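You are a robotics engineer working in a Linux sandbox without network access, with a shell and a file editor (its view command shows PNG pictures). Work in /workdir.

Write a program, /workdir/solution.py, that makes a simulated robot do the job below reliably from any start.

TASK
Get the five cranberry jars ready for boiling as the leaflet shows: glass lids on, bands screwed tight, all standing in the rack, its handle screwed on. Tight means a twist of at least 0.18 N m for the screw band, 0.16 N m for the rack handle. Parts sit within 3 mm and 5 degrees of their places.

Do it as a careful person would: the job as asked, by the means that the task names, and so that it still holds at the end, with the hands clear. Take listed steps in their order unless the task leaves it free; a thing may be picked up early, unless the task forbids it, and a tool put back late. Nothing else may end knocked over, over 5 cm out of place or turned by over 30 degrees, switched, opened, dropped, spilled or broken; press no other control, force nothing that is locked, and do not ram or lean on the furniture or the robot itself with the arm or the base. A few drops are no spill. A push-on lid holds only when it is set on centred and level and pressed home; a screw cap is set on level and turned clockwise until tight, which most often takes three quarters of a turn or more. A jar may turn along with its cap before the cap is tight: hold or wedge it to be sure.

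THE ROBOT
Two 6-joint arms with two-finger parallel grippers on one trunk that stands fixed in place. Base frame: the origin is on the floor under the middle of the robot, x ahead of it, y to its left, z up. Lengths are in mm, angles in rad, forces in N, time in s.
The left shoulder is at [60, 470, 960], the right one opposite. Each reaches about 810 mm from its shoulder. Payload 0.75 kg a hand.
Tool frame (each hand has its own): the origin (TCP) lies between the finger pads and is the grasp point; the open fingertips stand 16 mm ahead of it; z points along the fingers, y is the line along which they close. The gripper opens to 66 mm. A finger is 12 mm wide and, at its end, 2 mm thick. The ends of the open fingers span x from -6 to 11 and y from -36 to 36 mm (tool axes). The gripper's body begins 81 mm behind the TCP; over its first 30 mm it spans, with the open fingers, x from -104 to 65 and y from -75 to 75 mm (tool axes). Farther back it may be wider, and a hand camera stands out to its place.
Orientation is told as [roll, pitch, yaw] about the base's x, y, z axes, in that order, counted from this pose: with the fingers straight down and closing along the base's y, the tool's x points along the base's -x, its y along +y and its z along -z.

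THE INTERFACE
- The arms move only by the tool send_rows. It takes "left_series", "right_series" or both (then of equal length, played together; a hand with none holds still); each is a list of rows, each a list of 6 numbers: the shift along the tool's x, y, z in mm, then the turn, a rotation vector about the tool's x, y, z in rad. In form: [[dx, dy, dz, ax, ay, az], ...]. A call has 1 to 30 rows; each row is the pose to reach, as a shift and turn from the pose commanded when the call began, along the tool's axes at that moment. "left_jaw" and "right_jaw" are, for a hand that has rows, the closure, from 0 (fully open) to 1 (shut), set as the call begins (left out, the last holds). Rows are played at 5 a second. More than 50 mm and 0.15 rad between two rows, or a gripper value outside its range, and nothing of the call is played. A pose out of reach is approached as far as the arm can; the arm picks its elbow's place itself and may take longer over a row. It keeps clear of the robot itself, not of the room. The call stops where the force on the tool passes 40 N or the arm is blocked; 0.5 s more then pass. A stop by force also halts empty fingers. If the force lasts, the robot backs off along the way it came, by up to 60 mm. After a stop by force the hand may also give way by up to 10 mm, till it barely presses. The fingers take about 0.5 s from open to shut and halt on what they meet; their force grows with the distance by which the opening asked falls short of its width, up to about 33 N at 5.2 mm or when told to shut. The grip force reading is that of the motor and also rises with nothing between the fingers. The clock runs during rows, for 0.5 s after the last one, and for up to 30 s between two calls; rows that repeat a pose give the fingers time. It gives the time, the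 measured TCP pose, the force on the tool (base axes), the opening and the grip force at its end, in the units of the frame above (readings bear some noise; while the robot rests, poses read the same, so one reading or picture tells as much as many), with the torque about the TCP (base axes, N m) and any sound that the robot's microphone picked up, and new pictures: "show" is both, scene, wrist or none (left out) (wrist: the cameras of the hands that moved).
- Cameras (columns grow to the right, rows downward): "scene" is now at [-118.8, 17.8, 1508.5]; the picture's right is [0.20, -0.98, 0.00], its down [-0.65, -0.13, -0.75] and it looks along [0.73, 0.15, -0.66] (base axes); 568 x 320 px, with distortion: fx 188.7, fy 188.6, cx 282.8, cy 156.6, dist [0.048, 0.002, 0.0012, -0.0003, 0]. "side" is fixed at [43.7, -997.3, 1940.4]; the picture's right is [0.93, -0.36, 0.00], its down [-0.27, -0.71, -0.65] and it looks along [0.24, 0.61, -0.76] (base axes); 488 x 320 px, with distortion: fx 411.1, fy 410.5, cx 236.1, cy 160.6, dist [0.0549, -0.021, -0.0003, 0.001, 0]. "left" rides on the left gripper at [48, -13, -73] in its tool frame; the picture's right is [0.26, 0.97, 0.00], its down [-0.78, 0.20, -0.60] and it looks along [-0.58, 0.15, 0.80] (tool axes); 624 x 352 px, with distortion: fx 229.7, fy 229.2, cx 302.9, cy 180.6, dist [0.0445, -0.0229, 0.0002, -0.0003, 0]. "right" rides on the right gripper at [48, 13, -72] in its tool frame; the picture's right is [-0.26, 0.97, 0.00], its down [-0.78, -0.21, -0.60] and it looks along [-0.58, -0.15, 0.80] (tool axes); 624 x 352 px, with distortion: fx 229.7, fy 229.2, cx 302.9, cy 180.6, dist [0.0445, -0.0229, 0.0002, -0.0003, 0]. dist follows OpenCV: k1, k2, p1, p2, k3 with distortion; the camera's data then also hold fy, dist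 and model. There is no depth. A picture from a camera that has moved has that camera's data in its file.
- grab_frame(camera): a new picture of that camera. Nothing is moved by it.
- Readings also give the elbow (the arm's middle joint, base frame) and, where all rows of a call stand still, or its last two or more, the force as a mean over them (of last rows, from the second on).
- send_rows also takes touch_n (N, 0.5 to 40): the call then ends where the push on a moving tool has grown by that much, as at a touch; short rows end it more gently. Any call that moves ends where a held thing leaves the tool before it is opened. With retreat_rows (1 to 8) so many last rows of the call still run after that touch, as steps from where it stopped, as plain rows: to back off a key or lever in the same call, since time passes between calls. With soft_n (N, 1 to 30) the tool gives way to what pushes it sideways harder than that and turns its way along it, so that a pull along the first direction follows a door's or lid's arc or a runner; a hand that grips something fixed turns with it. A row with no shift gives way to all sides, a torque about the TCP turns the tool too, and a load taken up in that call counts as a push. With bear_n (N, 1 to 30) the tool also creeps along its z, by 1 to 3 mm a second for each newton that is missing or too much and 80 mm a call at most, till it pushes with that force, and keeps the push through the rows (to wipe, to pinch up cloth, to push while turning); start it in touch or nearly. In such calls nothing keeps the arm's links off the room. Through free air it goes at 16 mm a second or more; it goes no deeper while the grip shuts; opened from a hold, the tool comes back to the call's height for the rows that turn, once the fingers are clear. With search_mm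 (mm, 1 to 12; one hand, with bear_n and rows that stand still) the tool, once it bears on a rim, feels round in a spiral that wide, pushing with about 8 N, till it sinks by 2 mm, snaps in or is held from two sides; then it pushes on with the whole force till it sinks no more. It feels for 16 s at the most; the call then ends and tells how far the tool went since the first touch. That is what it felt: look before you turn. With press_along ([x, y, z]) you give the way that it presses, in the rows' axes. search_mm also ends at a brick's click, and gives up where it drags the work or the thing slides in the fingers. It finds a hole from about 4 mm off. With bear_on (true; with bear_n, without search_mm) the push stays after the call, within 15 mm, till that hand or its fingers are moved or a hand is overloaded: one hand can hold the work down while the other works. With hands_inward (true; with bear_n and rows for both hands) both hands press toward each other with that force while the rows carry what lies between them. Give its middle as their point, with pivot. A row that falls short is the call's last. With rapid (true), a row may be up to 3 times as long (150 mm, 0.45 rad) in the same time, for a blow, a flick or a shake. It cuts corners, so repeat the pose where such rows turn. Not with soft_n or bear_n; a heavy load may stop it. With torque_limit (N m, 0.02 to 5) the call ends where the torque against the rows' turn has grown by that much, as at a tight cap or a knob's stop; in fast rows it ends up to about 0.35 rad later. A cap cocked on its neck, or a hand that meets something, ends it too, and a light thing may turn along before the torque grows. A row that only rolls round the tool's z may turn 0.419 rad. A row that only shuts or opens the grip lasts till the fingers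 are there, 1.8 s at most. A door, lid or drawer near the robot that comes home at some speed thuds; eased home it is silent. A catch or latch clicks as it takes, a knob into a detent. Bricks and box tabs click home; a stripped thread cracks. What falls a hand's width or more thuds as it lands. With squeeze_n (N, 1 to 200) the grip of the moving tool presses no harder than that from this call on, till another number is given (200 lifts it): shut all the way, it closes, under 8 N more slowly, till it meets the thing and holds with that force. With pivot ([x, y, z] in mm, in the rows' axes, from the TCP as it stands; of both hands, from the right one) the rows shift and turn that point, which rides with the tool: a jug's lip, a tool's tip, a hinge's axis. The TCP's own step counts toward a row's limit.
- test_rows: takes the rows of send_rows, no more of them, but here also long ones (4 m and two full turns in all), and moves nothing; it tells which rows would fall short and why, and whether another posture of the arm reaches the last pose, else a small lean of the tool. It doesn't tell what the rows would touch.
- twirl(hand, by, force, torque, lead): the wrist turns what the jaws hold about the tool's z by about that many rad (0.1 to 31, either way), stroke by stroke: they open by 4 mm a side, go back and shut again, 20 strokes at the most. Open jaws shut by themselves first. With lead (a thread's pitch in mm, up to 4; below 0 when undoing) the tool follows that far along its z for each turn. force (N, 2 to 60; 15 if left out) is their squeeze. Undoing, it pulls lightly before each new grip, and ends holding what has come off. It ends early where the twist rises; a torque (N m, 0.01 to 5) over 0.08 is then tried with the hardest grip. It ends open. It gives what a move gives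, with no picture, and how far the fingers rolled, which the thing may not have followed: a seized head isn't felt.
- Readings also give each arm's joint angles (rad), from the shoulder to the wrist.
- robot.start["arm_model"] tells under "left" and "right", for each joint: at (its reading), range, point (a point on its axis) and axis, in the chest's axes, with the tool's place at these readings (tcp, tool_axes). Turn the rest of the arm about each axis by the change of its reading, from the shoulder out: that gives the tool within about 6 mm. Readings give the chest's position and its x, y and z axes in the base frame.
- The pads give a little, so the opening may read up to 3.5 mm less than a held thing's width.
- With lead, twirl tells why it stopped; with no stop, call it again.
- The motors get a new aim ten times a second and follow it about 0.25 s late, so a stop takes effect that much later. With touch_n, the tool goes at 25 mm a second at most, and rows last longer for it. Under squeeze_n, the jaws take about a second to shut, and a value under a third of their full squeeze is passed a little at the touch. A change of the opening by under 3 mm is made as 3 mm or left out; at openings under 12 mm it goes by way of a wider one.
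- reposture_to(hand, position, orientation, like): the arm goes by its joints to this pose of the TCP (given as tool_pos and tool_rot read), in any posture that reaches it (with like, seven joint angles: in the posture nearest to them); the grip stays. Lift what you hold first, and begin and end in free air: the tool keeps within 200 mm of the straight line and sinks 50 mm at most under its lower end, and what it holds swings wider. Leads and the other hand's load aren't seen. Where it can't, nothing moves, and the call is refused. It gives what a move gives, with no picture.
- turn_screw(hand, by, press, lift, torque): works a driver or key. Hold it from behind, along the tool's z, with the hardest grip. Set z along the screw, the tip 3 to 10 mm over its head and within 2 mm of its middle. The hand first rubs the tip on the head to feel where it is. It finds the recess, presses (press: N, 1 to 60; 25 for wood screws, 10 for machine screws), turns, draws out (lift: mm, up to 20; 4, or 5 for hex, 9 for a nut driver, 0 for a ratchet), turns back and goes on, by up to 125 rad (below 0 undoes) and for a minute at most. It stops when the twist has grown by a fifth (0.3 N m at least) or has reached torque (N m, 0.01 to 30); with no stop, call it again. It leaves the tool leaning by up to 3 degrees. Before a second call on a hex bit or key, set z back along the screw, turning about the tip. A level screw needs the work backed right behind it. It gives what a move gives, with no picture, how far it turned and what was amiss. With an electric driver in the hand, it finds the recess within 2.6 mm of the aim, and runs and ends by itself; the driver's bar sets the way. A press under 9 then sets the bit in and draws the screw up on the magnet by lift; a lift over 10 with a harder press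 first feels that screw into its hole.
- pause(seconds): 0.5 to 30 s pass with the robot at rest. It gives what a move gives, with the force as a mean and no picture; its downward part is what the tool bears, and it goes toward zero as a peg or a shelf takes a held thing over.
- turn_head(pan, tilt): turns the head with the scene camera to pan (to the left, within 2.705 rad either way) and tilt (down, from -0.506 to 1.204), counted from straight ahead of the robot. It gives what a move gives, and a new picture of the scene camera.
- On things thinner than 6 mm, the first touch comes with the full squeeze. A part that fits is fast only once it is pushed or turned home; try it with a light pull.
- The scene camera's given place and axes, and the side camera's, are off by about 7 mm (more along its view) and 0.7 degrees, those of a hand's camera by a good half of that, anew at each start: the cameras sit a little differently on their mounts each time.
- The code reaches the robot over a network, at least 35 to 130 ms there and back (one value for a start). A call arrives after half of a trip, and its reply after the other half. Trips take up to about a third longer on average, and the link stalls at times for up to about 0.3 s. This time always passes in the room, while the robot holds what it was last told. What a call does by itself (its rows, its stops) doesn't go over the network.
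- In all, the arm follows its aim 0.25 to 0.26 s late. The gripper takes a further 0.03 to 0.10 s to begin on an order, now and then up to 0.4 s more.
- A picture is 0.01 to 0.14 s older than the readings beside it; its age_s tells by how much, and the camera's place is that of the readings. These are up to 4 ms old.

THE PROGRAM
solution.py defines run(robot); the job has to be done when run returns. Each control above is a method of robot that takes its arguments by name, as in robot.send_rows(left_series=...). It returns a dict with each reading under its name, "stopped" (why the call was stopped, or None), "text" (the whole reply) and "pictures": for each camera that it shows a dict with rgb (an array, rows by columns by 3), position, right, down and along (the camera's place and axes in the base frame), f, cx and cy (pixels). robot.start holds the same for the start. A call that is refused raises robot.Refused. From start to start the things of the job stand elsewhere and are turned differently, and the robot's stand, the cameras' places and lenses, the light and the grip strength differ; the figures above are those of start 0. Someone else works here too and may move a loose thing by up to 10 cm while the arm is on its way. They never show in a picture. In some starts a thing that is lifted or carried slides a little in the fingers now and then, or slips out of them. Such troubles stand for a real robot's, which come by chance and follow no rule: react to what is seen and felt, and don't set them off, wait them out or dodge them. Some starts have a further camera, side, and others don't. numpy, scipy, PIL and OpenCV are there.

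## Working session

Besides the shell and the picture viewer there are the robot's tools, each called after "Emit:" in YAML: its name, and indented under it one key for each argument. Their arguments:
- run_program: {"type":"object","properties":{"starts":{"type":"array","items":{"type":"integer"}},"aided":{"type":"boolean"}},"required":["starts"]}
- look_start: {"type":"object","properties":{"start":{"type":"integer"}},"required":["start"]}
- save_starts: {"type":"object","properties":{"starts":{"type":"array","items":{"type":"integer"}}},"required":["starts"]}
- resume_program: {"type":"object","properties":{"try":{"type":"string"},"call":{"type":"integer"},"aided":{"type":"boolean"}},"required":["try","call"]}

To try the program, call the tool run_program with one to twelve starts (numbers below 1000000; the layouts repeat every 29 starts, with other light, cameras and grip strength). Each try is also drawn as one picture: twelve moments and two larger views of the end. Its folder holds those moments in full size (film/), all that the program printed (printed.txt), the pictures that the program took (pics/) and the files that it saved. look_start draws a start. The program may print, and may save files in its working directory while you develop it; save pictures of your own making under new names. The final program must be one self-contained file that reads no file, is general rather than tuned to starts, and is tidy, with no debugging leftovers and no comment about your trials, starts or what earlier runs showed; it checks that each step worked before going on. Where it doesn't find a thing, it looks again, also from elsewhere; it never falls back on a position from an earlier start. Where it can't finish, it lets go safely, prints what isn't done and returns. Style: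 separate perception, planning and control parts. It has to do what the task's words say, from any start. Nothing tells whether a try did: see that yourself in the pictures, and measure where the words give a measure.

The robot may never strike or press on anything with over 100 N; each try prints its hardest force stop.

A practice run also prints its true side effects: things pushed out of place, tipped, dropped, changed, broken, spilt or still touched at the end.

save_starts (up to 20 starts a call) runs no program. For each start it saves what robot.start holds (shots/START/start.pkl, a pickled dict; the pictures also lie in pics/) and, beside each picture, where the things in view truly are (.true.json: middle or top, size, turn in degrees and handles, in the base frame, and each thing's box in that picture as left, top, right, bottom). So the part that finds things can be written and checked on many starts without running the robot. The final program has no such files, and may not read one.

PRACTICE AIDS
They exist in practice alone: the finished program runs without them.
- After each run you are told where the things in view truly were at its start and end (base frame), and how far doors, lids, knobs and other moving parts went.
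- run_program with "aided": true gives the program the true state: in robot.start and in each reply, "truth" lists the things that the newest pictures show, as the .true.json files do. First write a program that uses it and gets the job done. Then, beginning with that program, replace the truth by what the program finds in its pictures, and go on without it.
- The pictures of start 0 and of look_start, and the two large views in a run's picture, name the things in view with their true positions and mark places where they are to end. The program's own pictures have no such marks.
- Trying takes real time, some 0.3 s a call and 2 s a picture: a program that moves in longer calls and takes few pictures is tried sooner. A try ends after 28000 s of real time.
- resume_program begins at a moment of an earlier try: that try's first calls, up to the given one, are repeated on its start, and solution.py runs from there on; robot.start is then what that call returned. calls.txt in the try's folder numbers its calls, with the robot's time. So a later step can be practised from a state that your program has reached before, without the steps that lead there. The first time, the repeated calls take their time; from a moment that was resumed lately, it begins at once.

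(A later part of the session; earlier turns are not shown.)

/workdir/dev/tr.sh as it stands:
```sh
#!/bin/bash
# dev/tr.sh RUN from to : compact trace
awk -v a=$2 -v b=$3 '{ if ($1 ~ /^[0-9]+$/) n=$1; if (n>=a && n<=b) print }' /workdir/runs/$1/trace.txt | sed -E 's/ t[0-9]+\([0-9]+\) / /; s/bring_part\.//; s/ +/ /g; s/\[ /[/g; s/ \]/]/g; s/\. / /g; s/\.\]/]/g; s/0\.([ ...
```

```bash
cd /workdir; cat src/f_plan.py src/g_arm.py
```

```text
# ======================================================================================
# Planning: grasps, places and ways
# ======================================================================================

REACH = 588.0  # from shoulder to wrist, with the elbow still bent
ROLL_LIMIT = 2.95
OPEN = 66.0
STAND_OFF = 48.0  # how far behind a grasp the hand stops to look
RACK_PLACE = np.array([301.0, 5.0, TABLE])  # where both hands reach the wells with nearly upright fingers

# How a thing is held: the fingertips' height over its foot, by how much they may fall short of
# that, and the opening that the jaws then read.
Grip = namedtuple("Grip", "height slack width")
GRIPS = {JAR: Grip(38.0, 8.0, 53.1), LID: Grip(9.0, 3.5, 47.1), BAND: Grip(6.0, 6.0, 54.2), RACK: Grip(3.5, 8.0, 21.0),
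         HANDLE: Grip(105.0, 6.0, 32.2)}
ROD_GRIP = Grip(50.0, 7.0, 5.8)
ON_AXIS = FINGERTIP * [0.25, 1, 1]  # where the fingers hold what the wrist is to turn


def azimuth(side, point):
    return bearing(point - SHOULDER[side])


def nearer_side(point):
    return "left" if point[1] >= 0 else "right"


def parking(side):
    position = np.array([290.0, 440.0 * OUTWARD[side], 1020.0])
    return position, fingers_down(azimuth(side, position))


def lookouts(side):
    """Poses from which a hand camera sees its half of the table, with the wrist turned in many ways."""
    edge = 520.0 if side == "left" else 400.0
    poses = []
    for x, y, z, lean, yaw in ((540, edge, 975, 0, -1.6), (410, 210, 980, 0, 0.2), (420, 40, 950, 0, -0.1),
                               (380, 0, 980, 0.15, 0.9), (390, edge - 230, 1010, 0, 0.7)):
        position = np.array([x, y * OUTWARD[side], z], float)
        toward = azimuth(side, position)
        poses.append((position, fingers_down(toward + yaw * OUTWARD[side], lean, toward)))
    return poses


def view_of(side, point, height=190.0, yaw=0.0):
    """A pose from which the hand camera looks down on a point, past the open fingers."""
    toward = azimuth(side, point)
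    position = point * FLAT + (TABLE + height) * UP - 15 * heading(toward + yaw)
    return position, fingers_down(toward + yaw, lean_for(side, position, toward, 0.0), toward)


def in_reach(side, position, axes, back=STAND_OFF, reach=REACH):
    wrists = position - np.outer([HAND, HAND + back], axes[:, 2])
    return np.linalg.norm(wrists - SHOULDER[side], axis=1).max() <= reach


def lean_for(side, position, toward, back=STAND_OFF, reach=REACH):
    """The least lean of the fingers to a compass angle with which the TCP gets to a position."""
    return next((lean for lean in np.arange(0, 0.8, 0.02)
                 if in_reach(side, position, fingers_down(toward, lean, toward), back, reach)), 0.8)


def hand_points(opening):
    """Points on the outside of the fingers, the camera and the gripper's body, in the tool frame."""
    half = opening / 2
    sections = ((15, half + 3, -2, 9), (-5, half + 10, -8, 13), (-25, half + 17, -15, 17), (-50, half + 32, -24, 24),
                (-62, 38, 30, 72), (-81, 75, -104, 65))
    return np.array([[x, y * sign, z] for z, y, back, front in sections
                     for x in np.linspace(back, front, 2 + (front - back) // 35) for sign in (-1, 0, 1) if sign or z < -60])


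def held_points(held):
    """Points on the outside of a thing in the hand, in the tool frame."""
    across = unit(np.cross(held.axis, Y))
    rim = [np.cos(angle) * across + np.sin(angle) * Y for angle in np.arange(0, 2 * np.pi, np.pi / 6)]
    rings = held.shape.rings + ((held.shape.rings[0][0], 0.0, "all"),)
    return np.array([held.at(height) + radius * out for radius, height, _ in rings for out in rim])


def clearance(points, obstacles):
    """The least distance of points from the cylinders, and from the upright things behind the workspace."""
    beside = np.linalg.norm(points[:, None, :2] - obstacles[:, :2], axis=2) - obstacles[:, 2]
    behind = WORKSPACE[1][0] + 10 + 0.5 * (points[:, 2] - TABLE) - points[:, 0]
    return min(np.maximum(beside, points[:, 2:] - obstacles[:, 3]).min(initial=np.inf), behind.min())


def easiest(side, poses, opening, obstacles):
    """Of the poses in reach, the one that best unites room for the hand with an unstrained wrist."""
    def strain(pose):
        position, axes = pose
        room = clearance(position + hand_points(opening) @ axes.T, obstacles)
        _, _, _, _, bend, roll = inverse(side, *pose)
        return 1.5 * max(0.0, 12 - room) + 25 * np.arccos(min(1.0, -axes[2, 2])) + 2 * abs(roll) + 40 * max(0.0, 0.6 - bend)

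    return min((pose for pose in poses if in_reach(side, *pose, reach=REACH + 6)), key=strain, default=None)


def plan_grasp(side, thing, seat, obstacles):
    """The tool's pose for taking a standing thing such that it can also be set on `seat`."""
    height = GRIPS[thing.shape].height
    point, target = thing.at(height), seat + (height + FINGERTIP[2]) * UP
    least = lean_for(side, target, azimuth(side, seat))
    poses = []
    for yaw in azimuth(side, point) + np.linspace(-1.6, 1.6, 33):
        lean = max(least, lean_for(side, point - fingers_down(yaw) @ FINGERTIP * [1, 1, 0.8], yaw))
        axes = fingers_down(yaw, lean, yaw)
        poses.append((point + 3 * np.sin(lean) * UP - axes @ FINGERTIP, axes))
    return easiest(side, poses, OPEN, obstacles)


def plan_rack_grasp(side, centre):
    """The tool's pose for taking the rack by the collar of its stud."""
    point, toward = centre * FLAT + (TABLE + GRIPS[RACK].height) * UP, azimuth(side, centre)
    axes = fingers_down(toward, lean_for(side, point + FINGERTIP[2] * UP, toward), toward)
    return point - axes @ FINGERTIP, axes


def plan_standing_grasp(side, handle):
    """The tool's pose for taking the standing handle by its knob, as upright as can be."""
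    point, toward = handle.at(GRIPS[HANDLE].height), azimuth(side, handle.foot)
    axes = fingers_down(toward, lean_for(side, point + FINGERTIP[2] * UP, toward, 20.0, REACH + 8), toward)
    return point - axes @ ON_AXIS, axes


def plan_rod_grasp(side, handle):
    """The tool's pose for taking the lying handle by its rod, with the camera over the socket."""
    point, toward = handle.at(ROD_GRIP.height) - 7.5 * UP, azimuth(side, handle.foot)
    yaw = toward + np.clip(wrap(bearing(handle.axis) - toward), -ROLL_LIMIT, ROLL_LIMIT)
    axes = fingers_down(yaw, lean_for(side, point + FINGERTIP[2] * UP, toward), toward)
    return point - axes @ FINGERTIP, axes


def choose_well(rack, stage, thing, side):
    """Jars fill the far wells first, so that none is carried over another; other parts go to the arm's side."""
    wells = [well for well in range(5) if rack.stages[well] == stage - 1]
    if stage == FILLED:
        return max(wells, key=lambda well: gap(rack.part(well).foot, thing.foot))
    return min(wells, key=lambda well: gap(rack.part(well).foot, SHOULDER[side]))


def free_spot(side, obstacles):
    """A place on the bare table, on that arm's side, that is far from all things."""
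    spots = [np.array([315.0, y * OUTWARD[side], TABLE]) for y in (210, 250, 290, 330, 370)]
    return max(spots, key=lambda spot: min(70.0, clearance(spot[None], obstacles)))


def upright(held, axes):
    """Tool axes near the given ones in which the held thing stands upright."""
    tilt = np.cross(axes @ held.axis, UP)
    return turn(unit(tilt) * np.arcsin(min(1.0, np.linalg.norm(tilt)))) @ axes


def plan_setting(side, held, seat, obstacles):
    """The tool's pose for setting the held thing upright on a seat."""
    turns = [upright(held, fingers_down(yaw)) for yaw in azimuth(side, seat) + np.linspace(-1.6, 1.6, 33)]
    return easiest(side, [(seat - axes @ held.foot, axes) for axes in turns], OPEN, obstacles)


def wound_back(side, point):
    """Upright tool axes from which the wrist can roll clockwise for nearly a full turn."""
    return fingers_down(azimuth(side, point) + ROLL_LIMIT - 0.08)


def plan_handover(side, held):
    """The tool's pose for offering to the other hand the knob of the handle that it holds by the rod."""
    inward = -OUTWARD[side] * np.pi / 2
    axes = fingers_down(inward, np.pi / 4, inward) @ turn(np.cross(held.axis, -X))
    return np.array([330.0, -30.0 * OUTWARD[side], 960.0]) - axes @ held.at(KNOB), axes


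def plan_knob_grasp(side, handle):
    """The tool's pose for taking the offered handle by its knob, in line with its rod."""
    inward = -OUTWARD[side] * np.pi / 2
    axes = fingers_down(inward, np.pi / 4, inward)
    axes = turn(np.cross(axes[:, 2], -handle.axis)) @ axes
    return handle.at(GRIPS[HANDLE].height) - axes @ ON_AXIS, axes


def joint_line(side, joints, position, axes, step, swing=0.1):
    """Joint angles along a straight way of the tool, in steps of that length and angle at most."""
    start, start_axes = forward(side, joints)
    roll = inverse(side, position, axes)[5]

    def joints_at(share):
        along = unit(start_axes[:, 2] + share * (axes[:, 2] - start_axes[:, 2]))
        across = unit(np.cross(Y, along))
        wrist = start + share * (position - start) - HAND * along - SHOULDER[side]
        wrist *= min(1.0, (REACH + 10) / np.linalg.norm(wrist))
        arm = inverse(side, SHOULDER[side] + wrist + HAND * along, np.c_[across, np.cross(along, across), along])
        return np.r_[arm[:5], joints[5] + share * (roll - joints[5])]

    count = int(np.linalg.norm(position - start) / step) + 1
    for _ in range(6):
        path = [joints_at(share) for share in np.arange(1, count + 1) / count]
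        frames = [start_axes] + [forward(side, pose)[1] for pose in path]
        widest = max(np.linalg.norm(turn_of(a.T @ b)) for a, b in zip(frames, frames[1:]))
        if widest <= swing:
            break
        count = min(int(count * widest / swing) + 1, 150)
    return path


def plan_way(side, joints, position, axes, points, obstacles, step):
    """Joint angles that take the tool up, across and down, with its `points` clear of all things."""
    height = -np.inf
    for pose in joint_line(side, joints, position, axes, 10.0, 0.08):
        tcp, turned = forward(side, pose)
        offsets = points @ turned.T
        near = np.linalg.norm((tcp + offsets)[:, None, :2] - obstacles[:, :2], axis=2) < obstacles[:, 2] + 12
        floor = np.where(near, obstacles[:, 3] + 15, 0).max(axis=1, initial=TRAY + 28)
        height = max(height, (floor - offsets[:, 2]).max())
    start, start_axes = forward(side, joints)
    path = [joints]
    if start[2] < height - 2:
        path += joint_line(side, joints, start * FLAT + height * UP, start_axes, 20.0)
        path += path[-1:]
    path += joint_line(side, path[-1], position * FLAT + max(height, position[2]) * UP, axes, step)
    if position[2] < height - 2:
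        path += path[-1:] + joint_line(side, path[-1], position, axes, 20.0)
    return path[1:]


def probing_pattern(spacing):
    """Offsets at which to try a part that has not sunk in, nearest first."""
    return [np.zeros(3)] * 4 + [ring * spacing * heading(angle) for ring, count in ((1, 6), (2, 8))
                                for angle in np.arange(count) * 2 * np.pi / count]


# ======================================================================================
# Control: one arm
# ======================================================================================

STIFFNESS = np.array([43.0, 265.0, 227.0, 10.0, 37.0, 10.0])  # of the joints, N m per rad
ROLL = np.eye(6)[5]
STIFF = 0.15  # N m beyond the wrist's friction at which a thread counts as run down
TIGHTENING = 0.33  # N m to be read, of which some 0.06 is the wrist's friction; the job asks for 0.18 at most


class Setback(Exception):
    """A step did not work, but may when it is begun anew."""


class Impasse(Exception):
    """The job cannot be finished."""


def sag(joints):
    """How far each joint rests from its command under the arm's weight."""
    return np.array([0.0, 0.0105 + 0.024 * np.sin(joints[1]), 0.008, 0.0, 0.001, 0.0])


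def friction(joints):
    """How far friction holds each joint back behind a moving command."""
    return np.array([0.0025, 0.58 * sag(joints)[1], 0.007, 0.0012, 0.001, 0.0045])


def rows_of(side, commands):
    """Joint commands as rows of the tool, counted from the first. A step too long for one row is halved."""
    position, axes = forward(side, commands[0])

    def row(command):
        there, turned = forward(side, command)
        return np.r_[(there - position) @ axes, turn_of(axes.T @ turned)].round(6)

    rows = []
    for before, command in zip(commands, commands[1:]):
        shift, swing = np.linalg.norm((row(command) - row(before)).reshape(2, 3), axis=1)
        if shift > 46 or (swing > 0.14 and not np.allclose(command[:5], before[:5])):
            rows.append(row((before + command) / 2).tolist())
        rows.append(row(command).tolist())
    return rows


class Arm:
    """Moves one arm by its true joint angles, making up for their errors, sag and friction."""

    def __init__(self, robot, state, side):
        self.robot, self.state, self.side = robot, state, side
        self.calibration = Calibration(side, robot.start)
        self.clockwise = -OUTWARD[side]  # the sign of the last joint's clockwise roll
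        self.lag = sag(self.readings)  # readings less commands
        self.held, self.held_width = None, 0.0  # what the hand carries, in the tool frame

    @property
    def readings(self):
        return read_joints(self.state, self.side)

    @property
    def joints(self):
        return self.readings + self.calibration.offsets

    @property
    def pose(self):
        return forward(self.side, self.joints)

    @property
    def width(self):
        return self.state[self.side + "_grip_width"]

    @property
    def push(self):
        return self.state[self.side + "_wrist_force"][2]

    @property
    def twist(self):
        return self.state[self.side + "_wrist_torque"][2]

    def point(self, local):
        position, axes = self.pose
        return position + axes @ local

    def holds(self, grip):
        return abs(self.width - grip.width) < 3.5

    def send(self, commands, opening=None, **options):
        """Play joint commands as rows of the tool. Tells why the call was stopped, if it was."""
        options[self.side + "_series"] = rows_of(self.side, [self.readings - self.lag, *commands])
        if opening is not None:
            options[self.side + "_jaw"] = 1 - opening / OPEN
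        self.state.update(self.robot.send_rows(**options))
        stopped = self.state["stopped"]
        self.lag = 0.3 * sag(self.readings) if stopped else self.readings - commands[-1]
        if self.held is not None and self.width < 0.6 * self.held_width:
            name, self.held = self.held.shape.name, None
            raise Setback(f"the {name} slipped out of the fingers")
        return stopped

    def follow(self, path, touching=False, **options):
        """Take the joints through a path, with commands that lead each joint by its friction.

        Unless the hand may end up `touching` something, the lag is learnt anew from where it ends.
        """
        while len(path) > 24:
            stopped, path = self.follow(path[:20], touching, opening=options.get("opening")), path[20:]
            if stopped:
                return stopped
        start = aim = self.readings
        slack, way, commands = self.slack(), np.zeros(6), []
        for goal in np.array(path) - self.calibration.offsets:
            moving = np.abs(goal - aim) > 0.0012
            way, aim = np.where(moving, np.sign(goal - aim), way), np.where(moving, goal, aim)
            slack = slack + moving * 0.8 * (-way * friction(goal) - slack)
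            commands.append(aim - sag(goal) - slack)
        stopped = self.send(commands, **options)
        if not stopped and not touching:
            end = self.readings
            slack = np.where((np.abs(end - start) > 0.002) & (way != 0), -way * friction(end), self.slack())
            self.lag += 0.65 * (sag(end) + slack - self.lag)
        return stopped

    def slack(self):
        """The part of each joint's lag that friction holds."""
        limit = friction(self.readings)
        return np.clip(self.lag - sag(self.readings), -limit, limit)

    def move(self, position, axes, step=12.0, swing=0.1, **options):
        return self.follow(joint_line(self.side, self.joints, position, axes, step, swing), **options)

    def shift(self, way, step=12.0):
        position, axes = self.pose
        return self.move(position + way, axes, step)

    def view_after(self, path, **options):
        """Follow a path, and take a picture with the hand's camera at its end."""
        if self.follow(path + path[-1:], show="wrist", **options):
            raise Setback("the arm was stopped on its way")
        return View(self.calibration, self.state, self.held)

    def steer(self, local, target, free):
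        """Joint angles that put a point of the hand on a target by moving only the `free` joints."""
        joints = self.joints
        for _ in range(3):
            position, axes = forward(self.side, joints)
            point = position + axes @ local
            joints[free] += np.linalg.solve(jacobian(self.side, joints, point)[:len(free), free], (target - point)[:len(free)])
        return joints

    def trim(self, local, target):
        """Bring a point of the hand over a target with the wrist alone, which has little friction."""
        if gap(self.point(local), target) > 1.5:
            self.follow([self.steer(local, target, [3, 4])] * 2)

    def lower(self, local, target):
        """Bring a point of the hand over a target and down to it, with no heavy joint but the shoulder's lift.

        Gives the height that is left.
        """
        height = self.point(local)[2] - target[2]
        path = [self.steer(local, target, [3, 4])] * 2
        path += [self.steer(local, target + left * UP, [1, 3, 4]) for left in np.arange(0, height, 4.0)[::-1]]
        self.follow(path + path[-1:], touching=True)
        return self.point(local)[2] - target[2]

    def hoist(self, local, height, touching=False):
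        """Raise a point of the hand to a height, with no heavy joint but the shoulder's lift."""
        start = self.point(local)
        heights = np.linspace(start[2], height, 4)[1:]
        self.follow([self.steer(local, start * FLAT + z * UP, [1, 3, 4]) for z in heights], touching)

    def nudge(self, change, rows, **options):
        """Change the joints' commands by that much, wherever the joints then get to."""
        return self.send(self.readings - self.lag + np.linspace(0 * change, change, rows + 1)[1:], **options)

    def grip(self, opening):
        if opening > 0:
            self.held = None
        self.nudge(np.zeros(6), 2 if opening > 0 else 3, opening=opening)

    def press(self, force):
        """Push down until about that force is read, or the hand gives way. The joints' play swallows part of a first push."""
        lowest = self.pose[0][2] - 4
        for _ in range(2):
            if abs(force - self.push) > 3.5 and self.pose[0][2] > lowest:
                torques = jacobian(self.side, self.joints, self.pose[0]).T @ ((self.push - force) * UP) / 1000
                self.nudge(torques / STIFFNESS, 2)

    def relax(self):
        """Take the load off the joints, so that the hand stays where it is when it lets go."""
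        self.nudge((self.lag - sag(self.readings)) * (1 - ROLL), 2)

    def roll(self, angle, step, **options):
        """Roll the hand clockwise about its axis. Tells whether the torque stopped it."""
        stopped = self.nudge(self.clockwise * angle * ROLL, int(abs(angle) / step) + 1, **options)
        return bool(stopped) and "torque" in stopped

    def roll_left(self):
        return ROLL_LIMIT - self.clockwise * self.readings[5]

    def wind_back(self):
        for share in (0.5, 1.0):
            self.roll(share * (self.roll_left() - 2 * ROLL_LIMIT + 0.05), 0.4)

    def stroke(self, force):
        """Press and turn clockwise as far as the wrist goes, or till the fingers slide. Tells whether it got stiff."""
        lowest, stiff = self.pose[0][2] - 7, False
        while self.roll_left() > 0.7 and self.pose[0][2] > lowest and not stiff:
            self.press(force)
            stiff = self.roll(min(self.roll_left() - 0.5, 2.75), 0.26, torque_limit=STIFF) or self.twist > STIFF + 0.04
        self.relax()
        return stiff

    def wrench(self, force):
        """Press and twist bit by bit, as a stop in full turn swings back. Tells whether the full torque was met."""
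        self.press(force)
        if self.roll(0.7, 0.05, torque_limit=STIFF):
            self.press(force)
        for _ in range(8):
            if self.twist < TIGHTENING:
                self.roll((TIGHTENING + 0.07 - self.twist) / STIFFNESS[5], 0.02)
        tight = self.twist >= TIGHTENING
        self.relax()
        return tight
```

```bash
cd /workdir; sh dev/tr.sh 022_start87 0 140 | cut -c1-220; ls runs/022_start87 runs/022_start87/pics | head -80
```

```text
STEP 0 survey
STEP 0 draw_rack
STEP 0 set_handle
1 r set_handle.fetch_handle.locate_handle.take_arm.park [322.4 -231 929] z(.008 .003) F [4 4 -1] Tz .04 w 65.3 
2 r set_handle.fetch_handle.locate_handle.take_arm.park [285.2 -440.4 1001.4] z(-.012 .005) F [-0 -0 -3] Tz .05 w 65.3 
3 l set_handle.fetch_handle.locate_handle.look [611.9 507.6 890.1] z(.005 -.005) F [-10 -2 -2] Tz .05 w 65.7 PIC 
4 l set_handle.fetch_handle.locate_handle.look [612.7 485.1 883.2] z(.002 .001) F [1 0 2] Tz -.05 w 65.7 PIC 
 handle handle [642.1 547 757.1] ax(-.309 -.946) m.67
5 l set_handle.fetch_handle.look [622.4 495.9 825.4] z(.002 -.001) F [-0 -1 1] Tz .04 w 65.7 
6 l set_handle.fetch_handle.look [626.9 498.4 803.7] z(-.001 .002) F [-7 -0 2] Tz .08 w 65.7 PIC 
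!! Once more, as the handle is not where it was
7 l set_handle.fetch_handle.locate_handle.look [613 510.8 885.9] z(.007 -.002) F [0 -0 -3] Tz -.05 w 65.7 PIC 
8 l set_handle.fetch_handle.locate_handle.look [613.8 490.1 885.1] z(.012 -.002) F [2 0 2] Tz -.05 w 65.7 PIC 
 handle handle [641.4 546.5 762] ax(-.302 -.953) m.66
9 l set_handle.fetch_handle.look [619.7 496.6 823.1] z(-.008 -.000) F [-9 -0 0] Tz .05 w 65.7 
10 l set_handle.fetch_handle.look [627.8 497.4 805.8] z(.005 .001) F [-9 -1 1] Tz .07 w 65.7 PIC 
11 l set_handle.fetch_handle.pick_up.take.move [627.2 496.9 762.4] z(.007 -.001) F [1 -0 2] Tz .06 w 31.7 
12 l set_handle.fetch_handle.pick_up.take.lower [626.7 497.1 756.1] z(.003 -.000) F [2 0 5] Tz .02 w 31.7 
 lower off [0.7 0.5 0.8]
13 l set_handle.fetch_handle.pick_up.take.grip [626.1 497 756.1] z(-.001 -.001) F [-4 0 4] Tz .03 w 5.0 
14 l set_handle.fetch_handle.shift.move [610.3 452 778.4] z(-.001 .001) F [7 -0 -4] Tz -.08 w 5.0 
15 l set_handle.fetch_handle.shift.move [609.3 452.3 856.1] z(-.004 .004) F [0 0 -4] Tz 0.0 w 5.0 
16 l set_handle.fetch_handle.hand_over [329.6 11.8 908.3] z(-.007 -.675) F [-4 6 -2] Tz -0.1 w 5.0 
17 r set_handle.fetch_handle.hand_over [327.9 -113.9 1028.5] z(-.002 .704) F [-4 -3 -2] Tz -.02 w 65.3 
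18 r set_handle.fetch_handle.hand_over [327.7 -57.3 981.5] z(-.002 .711) F [-3 -2 0] Tz .04 w 65.3 PIC 
19 r set_handle.fetch_handle.hand_over.move [330.4 -22.7 954.1] z(.010 .727) F [-2 -1 1] Tz 0.0 w 65.3 
20 r set_handle.fetch_handle.hand_over.grip [330.1 -21.7 953.9] z(.007 .729) F [-1 -4 1] Tz .07 w 32.3 
21 l set_handle.fetch_handle.hand_over.grip [331.1 9.6 909.6] z(-.001 -.680) F [-2 3 0] Tz -.05 w 39.9 
22 l set_handle.fetch_handle.hand_over.shift.move [328.6 55.4 961.1] z(-.005 -.684) F [3 -4 -1] Tz .02 w 39.9 
23 l set_handle.fetch_handle.hand_over.park [286.8 439.1 1002.9] z(-.007 -.002) F [4 -1 -0] Tz -.06 w 39.9 
24 r set_handle.insert.aim_at_stud.look [310.1 -101.2 950.9] z(-.014 .258) F [-2 -4 -1] Tz -0.1 w 32.3 
25 r set_handle.insert.aim_at_stud.look [296.2 -139.7 950.5] z(-.006 .003) F [-2 -4 -0] Tz -.06 w 32.3 PIC 
26 r set_handle.insert.aim_at_stud.look [315.1 10.2 951.4] z(-.009 -.012) F [-4 -9 -1] Tz .06 w 32.3 PIC 
 held handle [6.1 0 120.2] ax(-.010 -.000) m.40 -> handle [5.8 -0.3 122.6] ax(-.010 -.001) m.54 est [315.5 10.9 905.9]
 rack True rack [316.2 10.3 744.3] ax(-.004 .005) m.56 yaw4.4 
27 r set_handle.insert [316.5 9.9 882.7] z(-.004 -.008) F [-0 2 1] Tz -.01 w 32.3 
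28 r set_handle.insert.lower [317.8 12.2 875.5] z(-.002 -.002) F [-3 -5 8] Tz -.01 w 32.3 
 lower off [2.6 3.4 8.6]
29 r set_handle.insert.hoist [317.3 11.8 881.8] z(-.001 .002) F [4 6 0] Tz 0.0 w 32.3 
30 r set_handle.insert.lower [317.2 12.5 875.7] z(-.005 .001) F [-3 -6 6] Tz 0.0 w 32.3 
 lower off [1.7 4 8.8]
31 r set_handle.insert.hoist [316.7 11.9 882.3] z(-.001 .007) F [2 4 -0] Tz -.04 w 32.3 
32 r set_handle.insert.lower [318.3 13 875.5] z(.001 .005) F [-0 -1 5] Tz -.03 w 32.3 
 lower off [3.4 5 8.6]
33 r set_handle.insert.hoist [318.3 13.9 884.1] z(.007 .016) F [4 7 0] Tz -.06 w 32.3 
34 r set_handle.insert.aim_at_stud.look [294.7 -140.8 948.1] z(-.013 -.014) F [3 4 1] Tz .05 w 32.3 PIC 
35 r set_handle.insert.aim_at_stud.look [317.3 7.7 954.1] z(-.007 -.007) F [-4 -8 1] Tz 0.1 w 32.3 PIC 
 held handle [5.8 -0.3 122.6] ax(-.010 -.001) m.54 -> handle [5.7 -0.3 122.9] ax(-.011 -.001) m.55 est [317.6 8.5 908.4]
 rack True rack [316.4 10.2 744.3] ax(-.004 .004) m.62 yaw4.4 
36 r set_handle.insert [317.3 8.8 882.4] z(-.006 -.005) F [0 1 -0] Tz 0.1 w 32.3 
37 r set_handle.insert.lower [317.6 11.5 875.1] z(-.009 .001) F [-2 -6 6] Tz .05 w 32.3 
 lower off [1.5 3 7.9]
38 r set_handle.insert.hoist [317.4 11.6 883.7] z(-.003 .009) F [4 7 0] Tz .04 w 32.3 
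39 r set_handle.insert.lower [319.2 11 875.2] z(-.001 -.001) F [-2 -5 7] Tz .04 w 32.3 
 lower off [1.8 2.2 8]
40 r set_handle.insert.hoist [317.9 9.2 881.5] z(-.002 -.005) F [3 4 1] Tz .05 w 32.3 
41 r set_handle.insert.lower [318.5 13.8 875] z(-.003 .009) F [-3 -6 6] Tz .04 w 32.3 
 lower off [1.9 4.4 7.8]
42 r set_handle.insert.hoist [317.9 13 883.5] z(-.001 .014) F [3 6 -0] Tz .04 w 32.3 
43 r set_handle.insert.aim_at_stud.look [296.5 -139.1 949.6] z(-.009 -.004) F [3 5 -0] Tz -.04 w 32.3 PIC 
44 r set_handle.insert.aim_at_stud.look [317.1 8.3 954.6] z(-.006 -.001) F [-4 -8 -3] Tz .03 w 32.3 PIC 
 held handle [5.7 -0.3 122.9] ax(-.011 -.001) m.55 -> handle [5.6 -0.2 123.1] ax(-.011 -.003) m.57 est [317.3 9.3 908.7]
 rack True rack [316.6 10.4 744.2] ax(-.003 .004) m.61 yaw4.3 
45 r set_handle.insert [317.5 9.7 882.8] z(-.008 -.006) F [1 0 2] Tz -.04 w 32.3 
46 r set_handle.insert.lower [317.7 12.9 875.1] z(-.010 .001) F [-2 -3 7] Tz .07 w 32.3 
 lower off [2.1 2.4 7.8]
47 r set_handle.insert.hoist [316.8 12.4 882.8] z(-.007 .003) F [4 6 -2] Tz .03 w 32.3 
48 r set_handle.insert.lower [316 12.3 875.2] z(-.015 -.002) F [-2 -5 7] Tz .03 w 32.3 
 lower off [0.9 3 7.8]
49 r set_handle.insert.hoist [315.8 12.2 883.6] z(-.009 .005) F [3 5 -2] Tz .02 w 32.3 
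50 r set_handle.insert.lower [317.6 11.8 875.3] z(-.007 -.010) F [-3 -6 6] Tz .03 w 32.3 
 lower off [2.4 3.6 7.9]
51 r set_handle.insert.hoist [316.7 10.9 882.5] z(-.007 -.007) F [3 8 -1] Tz .01 w 32.3 
52 r set_handle.insert.aim_at_stud.look [294.7 -138.9 950.3] z(-.015 -.011) F [4 4 -1] Tz -.05 w 32.3 PIC 
53 r set_handle.insert.aim_at_stud.look [316.3 9.7 955.8] z(-.007 .000) F [-4 -8 -3] Tz .09 w 32.3 PIC 
 held handle [5.6 -0.2 123.1] ax(-.011 -.003) m.57 -> handle [5.6 -0.2 123] ax(-.011 -.002) m.54 est [316.4 10.8 910]
 rack True rack [316.2 10.6 744.2] ax(-.004 .004) m.61 yaw4.4 
54 r set_handle.insert [318 9.8 883] z(-.003 -.001) F [-0 0 2] Tz .04 w 32.3 
55 r set_handle.insert.lower [318.4 11.4 875.3] z(-.008 -.002) F [-1 -2 6] Tz .02 w 32.3 
 lower off [1.5 3.7 8]
56 r set_handle.insert.hoist [317.6 11 882.2] z(-.006 .001) F [5 8 -1] Tz .03 w 32.3 
57 r set_handle.insert.lower [320.2 11.2 875.4] z(.001 -.005) F [-3 -6 7] Tz .02 w 32.3 
 lower off [1.2 1.6 8.1]
58 r set_handle.insert.hoist [319.3 10 883] z(.002 -.003) F [3 6 -3] Tz 0.0 w 32.3 
59 r set_handle.insert.lower [319.5 14.5 875.1] z(-.003 .010) F [-2 -3 6] Tz -.01 w 32.3 
 lower off [1.2 3.7 7.8]
60 r set_handle.insert.hoist [318.4 13.5 882.1] z(-.003 .010) F [5 7 -2] Tz .04 w 32.3 
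61 r set_handle.insert.aim_at_stud.look [296.4 -138.9 950.1] z(-.012 -.002) F [3 4 0] Tz -.02 w 32.3 PIC 
62 r set_handle.insert.aim_at_stud.look [317.9 9.4 953.8] z(-.009 -.001) F [-3 -9 -3] Tz .04 w 32.3 PIC 
 held handle [5.6 -0.2 123] ax(-.011 -.002) m.54 -> handle [5.5 -0.1 123] ax(-.010 -.003) m.54 est [318 10.3 908]
 rack True rack [316.4 10.3 744.4] ax(-.004 .004) m.61 yaw4.4 
63 r set_handle.insert [317.1 9 883.5] z(-.008 -.006) F [2 -0 -0] Tz .04 w 32.3 
64 r set_handle.insert.lower [317.9 13.8 875.2] z(-.006 .011) F [-1 -4 7] Tz .03 w 32.3 
 lower off [1.9 2 8]
65 r set_handle.insert.hoist [317.6 13.7 883.4] z(-.003 .018) F [3 5 -2] Tz .03 w 32.3 
66 r set_handle.insert.lower [316.5 14.1 875.3] z(-.014 .010) F [-3 -6 5] Tz .04 w 32.3 
 lower off [2.5 3.3 8]
67 r set_handle.insert.hoist [315.4 12.6 881.2] z(-.014 .007) F [3 6 -3] Tz .04 w 32.3 
68 r set_handle.insert.lower [315.6 12.8 875.2] z(-.017 .002) F [-2 -3 7] Tz .05 w 32.3 
 lower off [2.5 4.1 8]
69 r set_handle.insert.hoist [314.9 11.8 883.6] z(-.013 .008) F [3 6 -2] Tz .01 w 32.3 
70 r set_handle.insert.aim_at_stud.look [296.1 -138.7 948.8] z(-.009 -.008) F [4 4 -1] Tz .01 w 32.0 PIC 
71 r set_handle.insert.aim_at_stud.look [317.1 10.1 955.3] z(-.006 -.001) F [-3 -9 -2] Tz .08 w 31.4 PIC 
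 held handle [5.5 -0.1 123] ax(-.010 -.003) m.54 -> handle [5.8 -0.1 125.7] ax(-.013 -.003) m.43 est [317.5 11.2 906.8]
 rack True rack [316.5 10.4 744.3] ax(-.004 .004) m.60 yaw4.3 
72 r set_handle.insert [315.9 9.3 886.2] z(-.014 -.003) F [1 2 1] Tz -.05 w 31.4 
73 r set_handle.insert.lower [317.4 11 882.4] z(-.011 -.000) F [-3 -5 10] Tz -.04 w 31.4 
 lower off [3.8 4.9 12.4]
74 r set_handle.insert.hoist [316.8 10.4 885.7] z(-.010 .003) F [5 8 -1] Tz .02 w 31.4 
75 r set_handle.insert.lower [318.8 11 882.4] z(-.005 -.004) F [-2 -5 11] Tz -.05 w 31.4 
 lower off [3 5.7 12.4]
76 r set_handle.insert.hoist [317.6 9.9 885.1] z(-.007 -.006) F [4 7 -1] Tz -.02 w 31.4 
77 r set_handle.insert.lower [320.9 11 882.5] z(.005 -.004) F [-2 -2 9] Tz 0.0 w 31.4 
 lower off [3.3 4.6 12.5]
78 r set_handle.insert.hoist [321.1 10.7 885.6] z(.008 -.001) F [5 8 -1] Tz .01 w 31.4 
!! Once more, as the handle does not sink in
79 l free_hands.grip [283.5 440.6 1002.6] z(-.010 -.000) F [-2 0 -1] Tz -.01 w 65.7 
80 l free_hands.look [271.1 441.6 922.8] z(.004 -.002) F [1 0 1] Tz .04 w 65.7 PIC 
81 r set_handle.insert.aim_at_stud.look [297.3 -139.6 951] z(-.013 -.017) F [4 6 -0] Tz -.04 w 31.4 PIC 
82 r set_handle.insert.aim_at_stud.look [317.8 9.2 957.3] z(-.010 -.007) F [-3 -8 -3] Tz .06 w 31.4 PIC 
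 held handle [5.8 -0.1 125.7] ax(-.013 -.003) m.43 -> handle [5.1 -0.3 130.6] ax(-.008 .001) m.57 est [317.7 9.6 903.9]
 rack True rack [316.4 10.6 744.2] ax(-.004 .003) m.60 yaw4.4 
83 r set_handle.insert [316.8 9.7 890.6] z(-.006 .004) F [1 0 1] Tz .05 w 31.4 
84 r set_handle.insert.lower [317.9 12.2 883.2] z(-.006 .004) F [-2 -3 6] Tz .02 w 31.4 
 lower off [1.6 3.2 8.3]
85 r set_handle.insert.hoist [316.8 10.6 888.7] z(-.004 .000) F [3 5 -2] Tz .04 w 31.4 
86 r set_handle.insert.lower [317.9 12.7 882.6] z(-.004 .006) F [-2 -4 6] Tz .01 w 31.4 
 lower off [1.7 3.9 7.7]
87 r set_handle.insert.hoist [316.9 11.8 890.6] z(-.003 .009) F [3 6 -3] Tz .01 w 31.4 
88 r set_handle.insert.lower [318.2 13.1 883] z(-.002 .005) F [-4 -6 5] Tz .03 w 31.4 
 lower off [2.2 4.2 8.1]
89 r set_handle.insert.hoist [318 13.3 890.9] z(.003 .012) F [4 7 -2] Tz .01 w 31.4 
90 r set_handle.insert.aim_at_stud.look [295.5 -138 957.7] z(-.003 -.000) F [4 5 -1] Tz .03 w 31.4 PIC 
91 r set_handle.insert.aim_at_stud.look [316.8 10 962.2] z(-.003 -.001) F [-4 -9 -3] Tz .03 w 31.4 PIC 
 held handle [5.1 -0.3 130.6] ax(-.008 .001) m.57 -> handle [4.9 -0.6 130.9] ax(-.008 .002) m.56 est [316.8 10.7 908.6]
 rack True rack [316.6 10.3 744.2] ax(-.004 .003) m.61 yaw4.3 
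92 r set_handle.insert [318.1 9.4 890.7] z(-.005 -.011) F [1 -1 1] Tz .02 w 31.4 
93 r set_handle.insert.lower [318.1 11.8 883] z(-.008 -.004) F [-2 -6 7] Tz .03 w 31.4 
 lower off [0.9 2.2 7.9]
94 r set_handle.insert.hoist [317.3 11.2 890.8] z(-.007 .003) F [2 3 -2] Tz .04 w 31.4 
95 r set_handle.insert.lower [319.8 12.4 883.2] z(.001 .002) F [-3 -5 6] Tz .01 w 31.4 
 lower off [1.8 3.5 8]
96 r set_handle.insert.hoist [319 11.7 890.8] z(.004 .002) F [2 2 -2] Tz .02 w 31.4 
97 r set_handle.insert.lower [319.9 15.3 883.1] z(-.000 .010) F [-2 -5 5] Tz .01 w 31.4 
 lower off [2.7 5.7 8]
98 r set_handle.insert.hoist [319.6 16.1 892.3] z(.010 .025) F [4 8 -0] Tz -.03 w 31.4 
99 r set_handle.insert.aim_at_stud.look [295.2 -139.5 956.6] z(-.011 -.019) F [3 5 -1] Tz .01 w 31.4 PIC 
100 r set_handle.insert.aim_at_stud.look [317.7 8.7 962.1] z(-.003 -.006) F [-1 -3 -1] Tz .03 w 31.4 PIC 
 held handle [4.9 -0.6 130.9] ax(-.008 .002) m.56 -> handle [4.6 -0.3 131.2] ax(-.008 .000) m.57 est [317.5 8.9 908.1]
 rack True rack [316.8 10.9 744.1] ax(-.004 .002) m.61 yaw4.3 
101 r set_handle.insert [318.3 9.7 891.3] z(-.003 -.003) F [2 1 1] Tz .08 w 31.4 
102 r set_handle.insert.lower [318.1 13.3 882.8] z(-.009 .005) F [-3 -6 8] Tz .02 w 31.4 
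 lower off [1.6 2 7.3]
103 r set_handle.insert.hoist [316.6 11.7 889.5] z(-.011 .003) F [4 6 -1] Tz .04 w 31.4 
104 r set_handle.insert.lower [317.8 13.4 883.4] z(-.011 .003) F [-2 -4 7] Tz .04 w 31.4 
 lower off [2.2 3.7 7.9]
105 r set_handle.insert.hoist [316.5 12.1 888.8] z(-.012 .002) F [2 3 -3] Tz .03 w 31.4 
106 r set_handle.insert.lower [319 12.5 883.2] z(-.007 -.003) F [-3 -6 6] Tz .01 w 31.4 
 lower off [2.8 3.8 7.8]
107 r set_handle.insert.hoist [318.2 12.3 890.9] z(-.004 .004) F [3 5 -2] Tz .02 w 31.4 
108 r set_handle.insert.aim_at_stud.look [297.9 -138.2 959.4] z(-.004 -.003) F [3 4 0] Tz .04 w 31.4 PIC 
109 r set_handle.insert.aim_at_stud.look [317.6 10.2 964.2] z(-.000 .003) F [-4 -8 -4] Tz 0.0 w 31.4 PIC 
 held handle [4.6 -0.3 131.2] ax(-.008 .000) m.57 -> handle [4.5 -0.4 131] ax(-.006 .001) m.58 est [317.6 10.8 910.3]
 rack True rack [316.7 10.3 744.3] ax(-.005 .004) m.61 yaw4.4 
110 r set_handle.insert [316.8 10.7 891.1] z(-.005 -.004) F [-1 0 1] Tz .02 w 31.4 
111 r set_handle.insert.lower [319 11.6 883.1] z(-.002 -.010) F [-3 -6 8] Tz .02 w 31.4 
 lower off [1.2 2.7 7.8]
112 r set_handle.insert.hoist [317.8 10.3 889.6] z(.000 -.010) F [4 6 -2] Tz .02 w 31.4 
113 r set_handle.insert.lower [321 12.5 882.9] z(.011 -.003) F [-3 -6 6] Tz 0.0 w 31.4 
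 lower off [1.8 2.7 7.6]
114 r set_handle.insert.hoist [320.9 13.2 894.1] z(.019 .010) F [4 7 -1] Tz .02 w 31.4 
115 r set_handle.insert.lower [320.3 14.8 883] z(.008 .006) F [-2 -6 8] Tz -.04 w 31.4 
 lower off [1.9 3.1 7.7]
116 r set_handle.insert.hoist [319.7 14.3 889] z(.010 .008) F [3 6 -3] Tz .03 w 31.4 
117 r set_handle.insert.aim_at_stud.look [296.3 -139.2 958.4] z(-.008 -.009) F [3 5 -0] Tz -.01 w 31.4 PIC 
118 r set_handle.insert.aim_at_stud.look [316.9 9 962.5] z(-.006 -.003) F [-5 -8 -4] Tz -.03 w 31.4 PIC 
 held handle [4.5 -0.4 131] ax(-.006 .001) m.58 -> handle [4.2 -0.3 131.1] ax(-.005 .001) m.57 est [316.5 9.1 908.6]
 rack True rack [316.5 10.3 744.4] ax(-.005 .004) m.61 yaw4.4 
119 r set_handle.insert [317.7 10 890.8] z(.001 .005) F [0 -1 1] Tz .08 w 31.4 
120 r set_handle.insert.lower [318 15 882.8] z(-.003 .015) F [-2 -5 5] Tz .03 w 31.4 
 lower off [1.3 3 7.5]
121 r set_handle.insert.hoist [317.3 14 890.3] z(-.001 .017) F [4 7 -1] Tz .05 w 31.4 
122 r set_handle.insert.lower [316.2 14.2 883.3] z(-.012 .008) F [-3 -6 7] Tz .04 w 31.4 
 lower off [1.3 2.6 7.9]
123 r set_handle.insert.hoist [314.8 11.9 888.7] z(-.014 .003) F [2 3 -2] Tz -.02 w 31.4 
124 r set_handle.insert.lower [316.4 13.1 883.2] z(-.013 -.000) F [-3 -6 6] Tz .02 w 31.4 
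 lower off [2.5 3.3 7.8]
125 r set_handle.insert.hoist [315.3 11.8 890.9] z(-.011 .001) F [2 4 -2] Tz .04 w 31.4 
126 r set_handle.insert.aim_at_stud.look [296.3 -138.3 959.1] z(-.001 -.003) F [3 5 0] Tz .02 w 31.4 PIC 
127 r set_handle.insert.aim_at_stud.look [317.4 11.4 963.6] z(.003 .003) F [-4 -10 -2] Tz -.02 w 31.4 PIC 
 held handle [4.2 -0.3 131.1] ax(-.005 .001) m.57 -> handle [4 -0.3 131.1] ax(-.003 .000) m.56 est [317.4 11.8 909.6]
 rack True rack [316.2 10.7 744.5] ax(-.004 .004) m.61 yaw4.4 
128 r set_handle.insert [316.7 10.6 890.9] z(-.002 .002) F [-0 1 2] Tz -.04 w 31.4 
129 r set_handle.insert.lower [316.6 11 883.1] z(-.007 -.004) F [-1 -4 7] Tz -.03 w 31.4 
 lower off [2.3 3 7.7]
130 r set_handle.insert.hoist [316.1 10.5 892] z(-.004 .003) F [4 8 -0] Tz .04 w 31.4 
131 r set_handle.insert.lower [317.7 9.6 883.2] z(-.001 -.012) F [-3 -5 6] Tz 0.0 w 31.4 
 lower off [1.4 1.9 7.7]
132 r set_handle.insert.hoist [317.2 8.5 889.3] z(.001 -.010) F [3 4 -3] Tz .03 w 31.4 
133 r set_handle.insert.lower [319.8 10.7 883.3] z(.010 -.008) F [-3 -7 7] Tz .01 w 31.4 
 lower off [1.9 2.2 7.9]
134 r set_handle.insert.hoist [319.3 9 889.3] z(.010 -.010) F [3 4 -2] Tz .03 w 31.4 
!! Once more, as the handle does not sink in
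135 r set_handle.insert.aim_at_stud.look [295.6 -138.2 959.1] z(.000 -.003) F [4 6 0] Tz .05 w 31.0 PIC 
136 r set_handle.insert.aim_at_stud.look [317.4 10.7 964.3] z(.001 .002) F [-4 -8 -3] Tz 0.0 w 31.0 PIC 
 held handle [4 -0.3 131.1] ax(-.003 .000) m.56 -> handle [3.7 -0.4 135.1] ax(-.000 .001) m.57 est [317.1 11 906.4]
 rack True rack [316.7 10.4 744.5] ax(-.004 .004) m.60 yaw4.3 
137 r set_handle.insert [317.5 10.1 895.7] z(.002 .004) F [1 1 2] Tz -.02 w 31.0 
138 r set_handle.insert.lower [318.2 12 887.5] z(.001 .006) F [-1 -4 9] Tz .02 w 31.0 
 lower off [1.4 2.5 8.1]
139 r set_handle.insert.hoist [317.7 12.8 895.9] z(.004 .016) F [4 7 -2] Tz .06 w 31.0 
140 r set_handle.insert.lower [318 12.2 887.5] z(.001 .005) F [-3 -4 7] Tz .06 w 31.0 
 lower off [1.1 2.6 8.1]
runs/022_start87:
calls.txt
film
film.png
log.pkl
pics
printed.txt
solution.py
states.pkl
trace.txt

runs/022_start87/pics:
451_right.json
451_right.png
454_left.json
454_left.png
455_left.json
455_left.png
458_left.json
458_left.png
459_left.json
459_left.png
460_left.json
460_left.png
462_left.json
462_left.png
471_right.json
471_right.png
478_right.json
478_right.png
479_right.json
479_right.png
487_right.json
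487_right.png
488_right.json
488_right.png
497_right.json
497_right.png
498_right.json
498_right.png
506_right.json
506_right.png
507_right.json
507_right.png
515_right.json
515_right.png
516_right.json
516_right.png
525_right.json
525_right.png
526_right.json
526_right.png
535_left.json
535_left.png
536_right.json
536_right.png
537_right.json
537_right.png
546_right.json
546_right.png
547_right.json
547_right.png
555_right.json
555_right.png
556_right.json
556_right.png
564_right.json
564_right.png
565_right.json
565_right.png
574_right.json
574_right.png
575_right.json
575_right.png
583_right.json
583_right.png
584_right.json
584_right.png
592_right.json
592_right.png
```

```bash
cd /workdir; python3 dev/lp.py 022_start87 3 10 18 25 26 35 -c 2 -s 1.0
```

```text
(no output)
```

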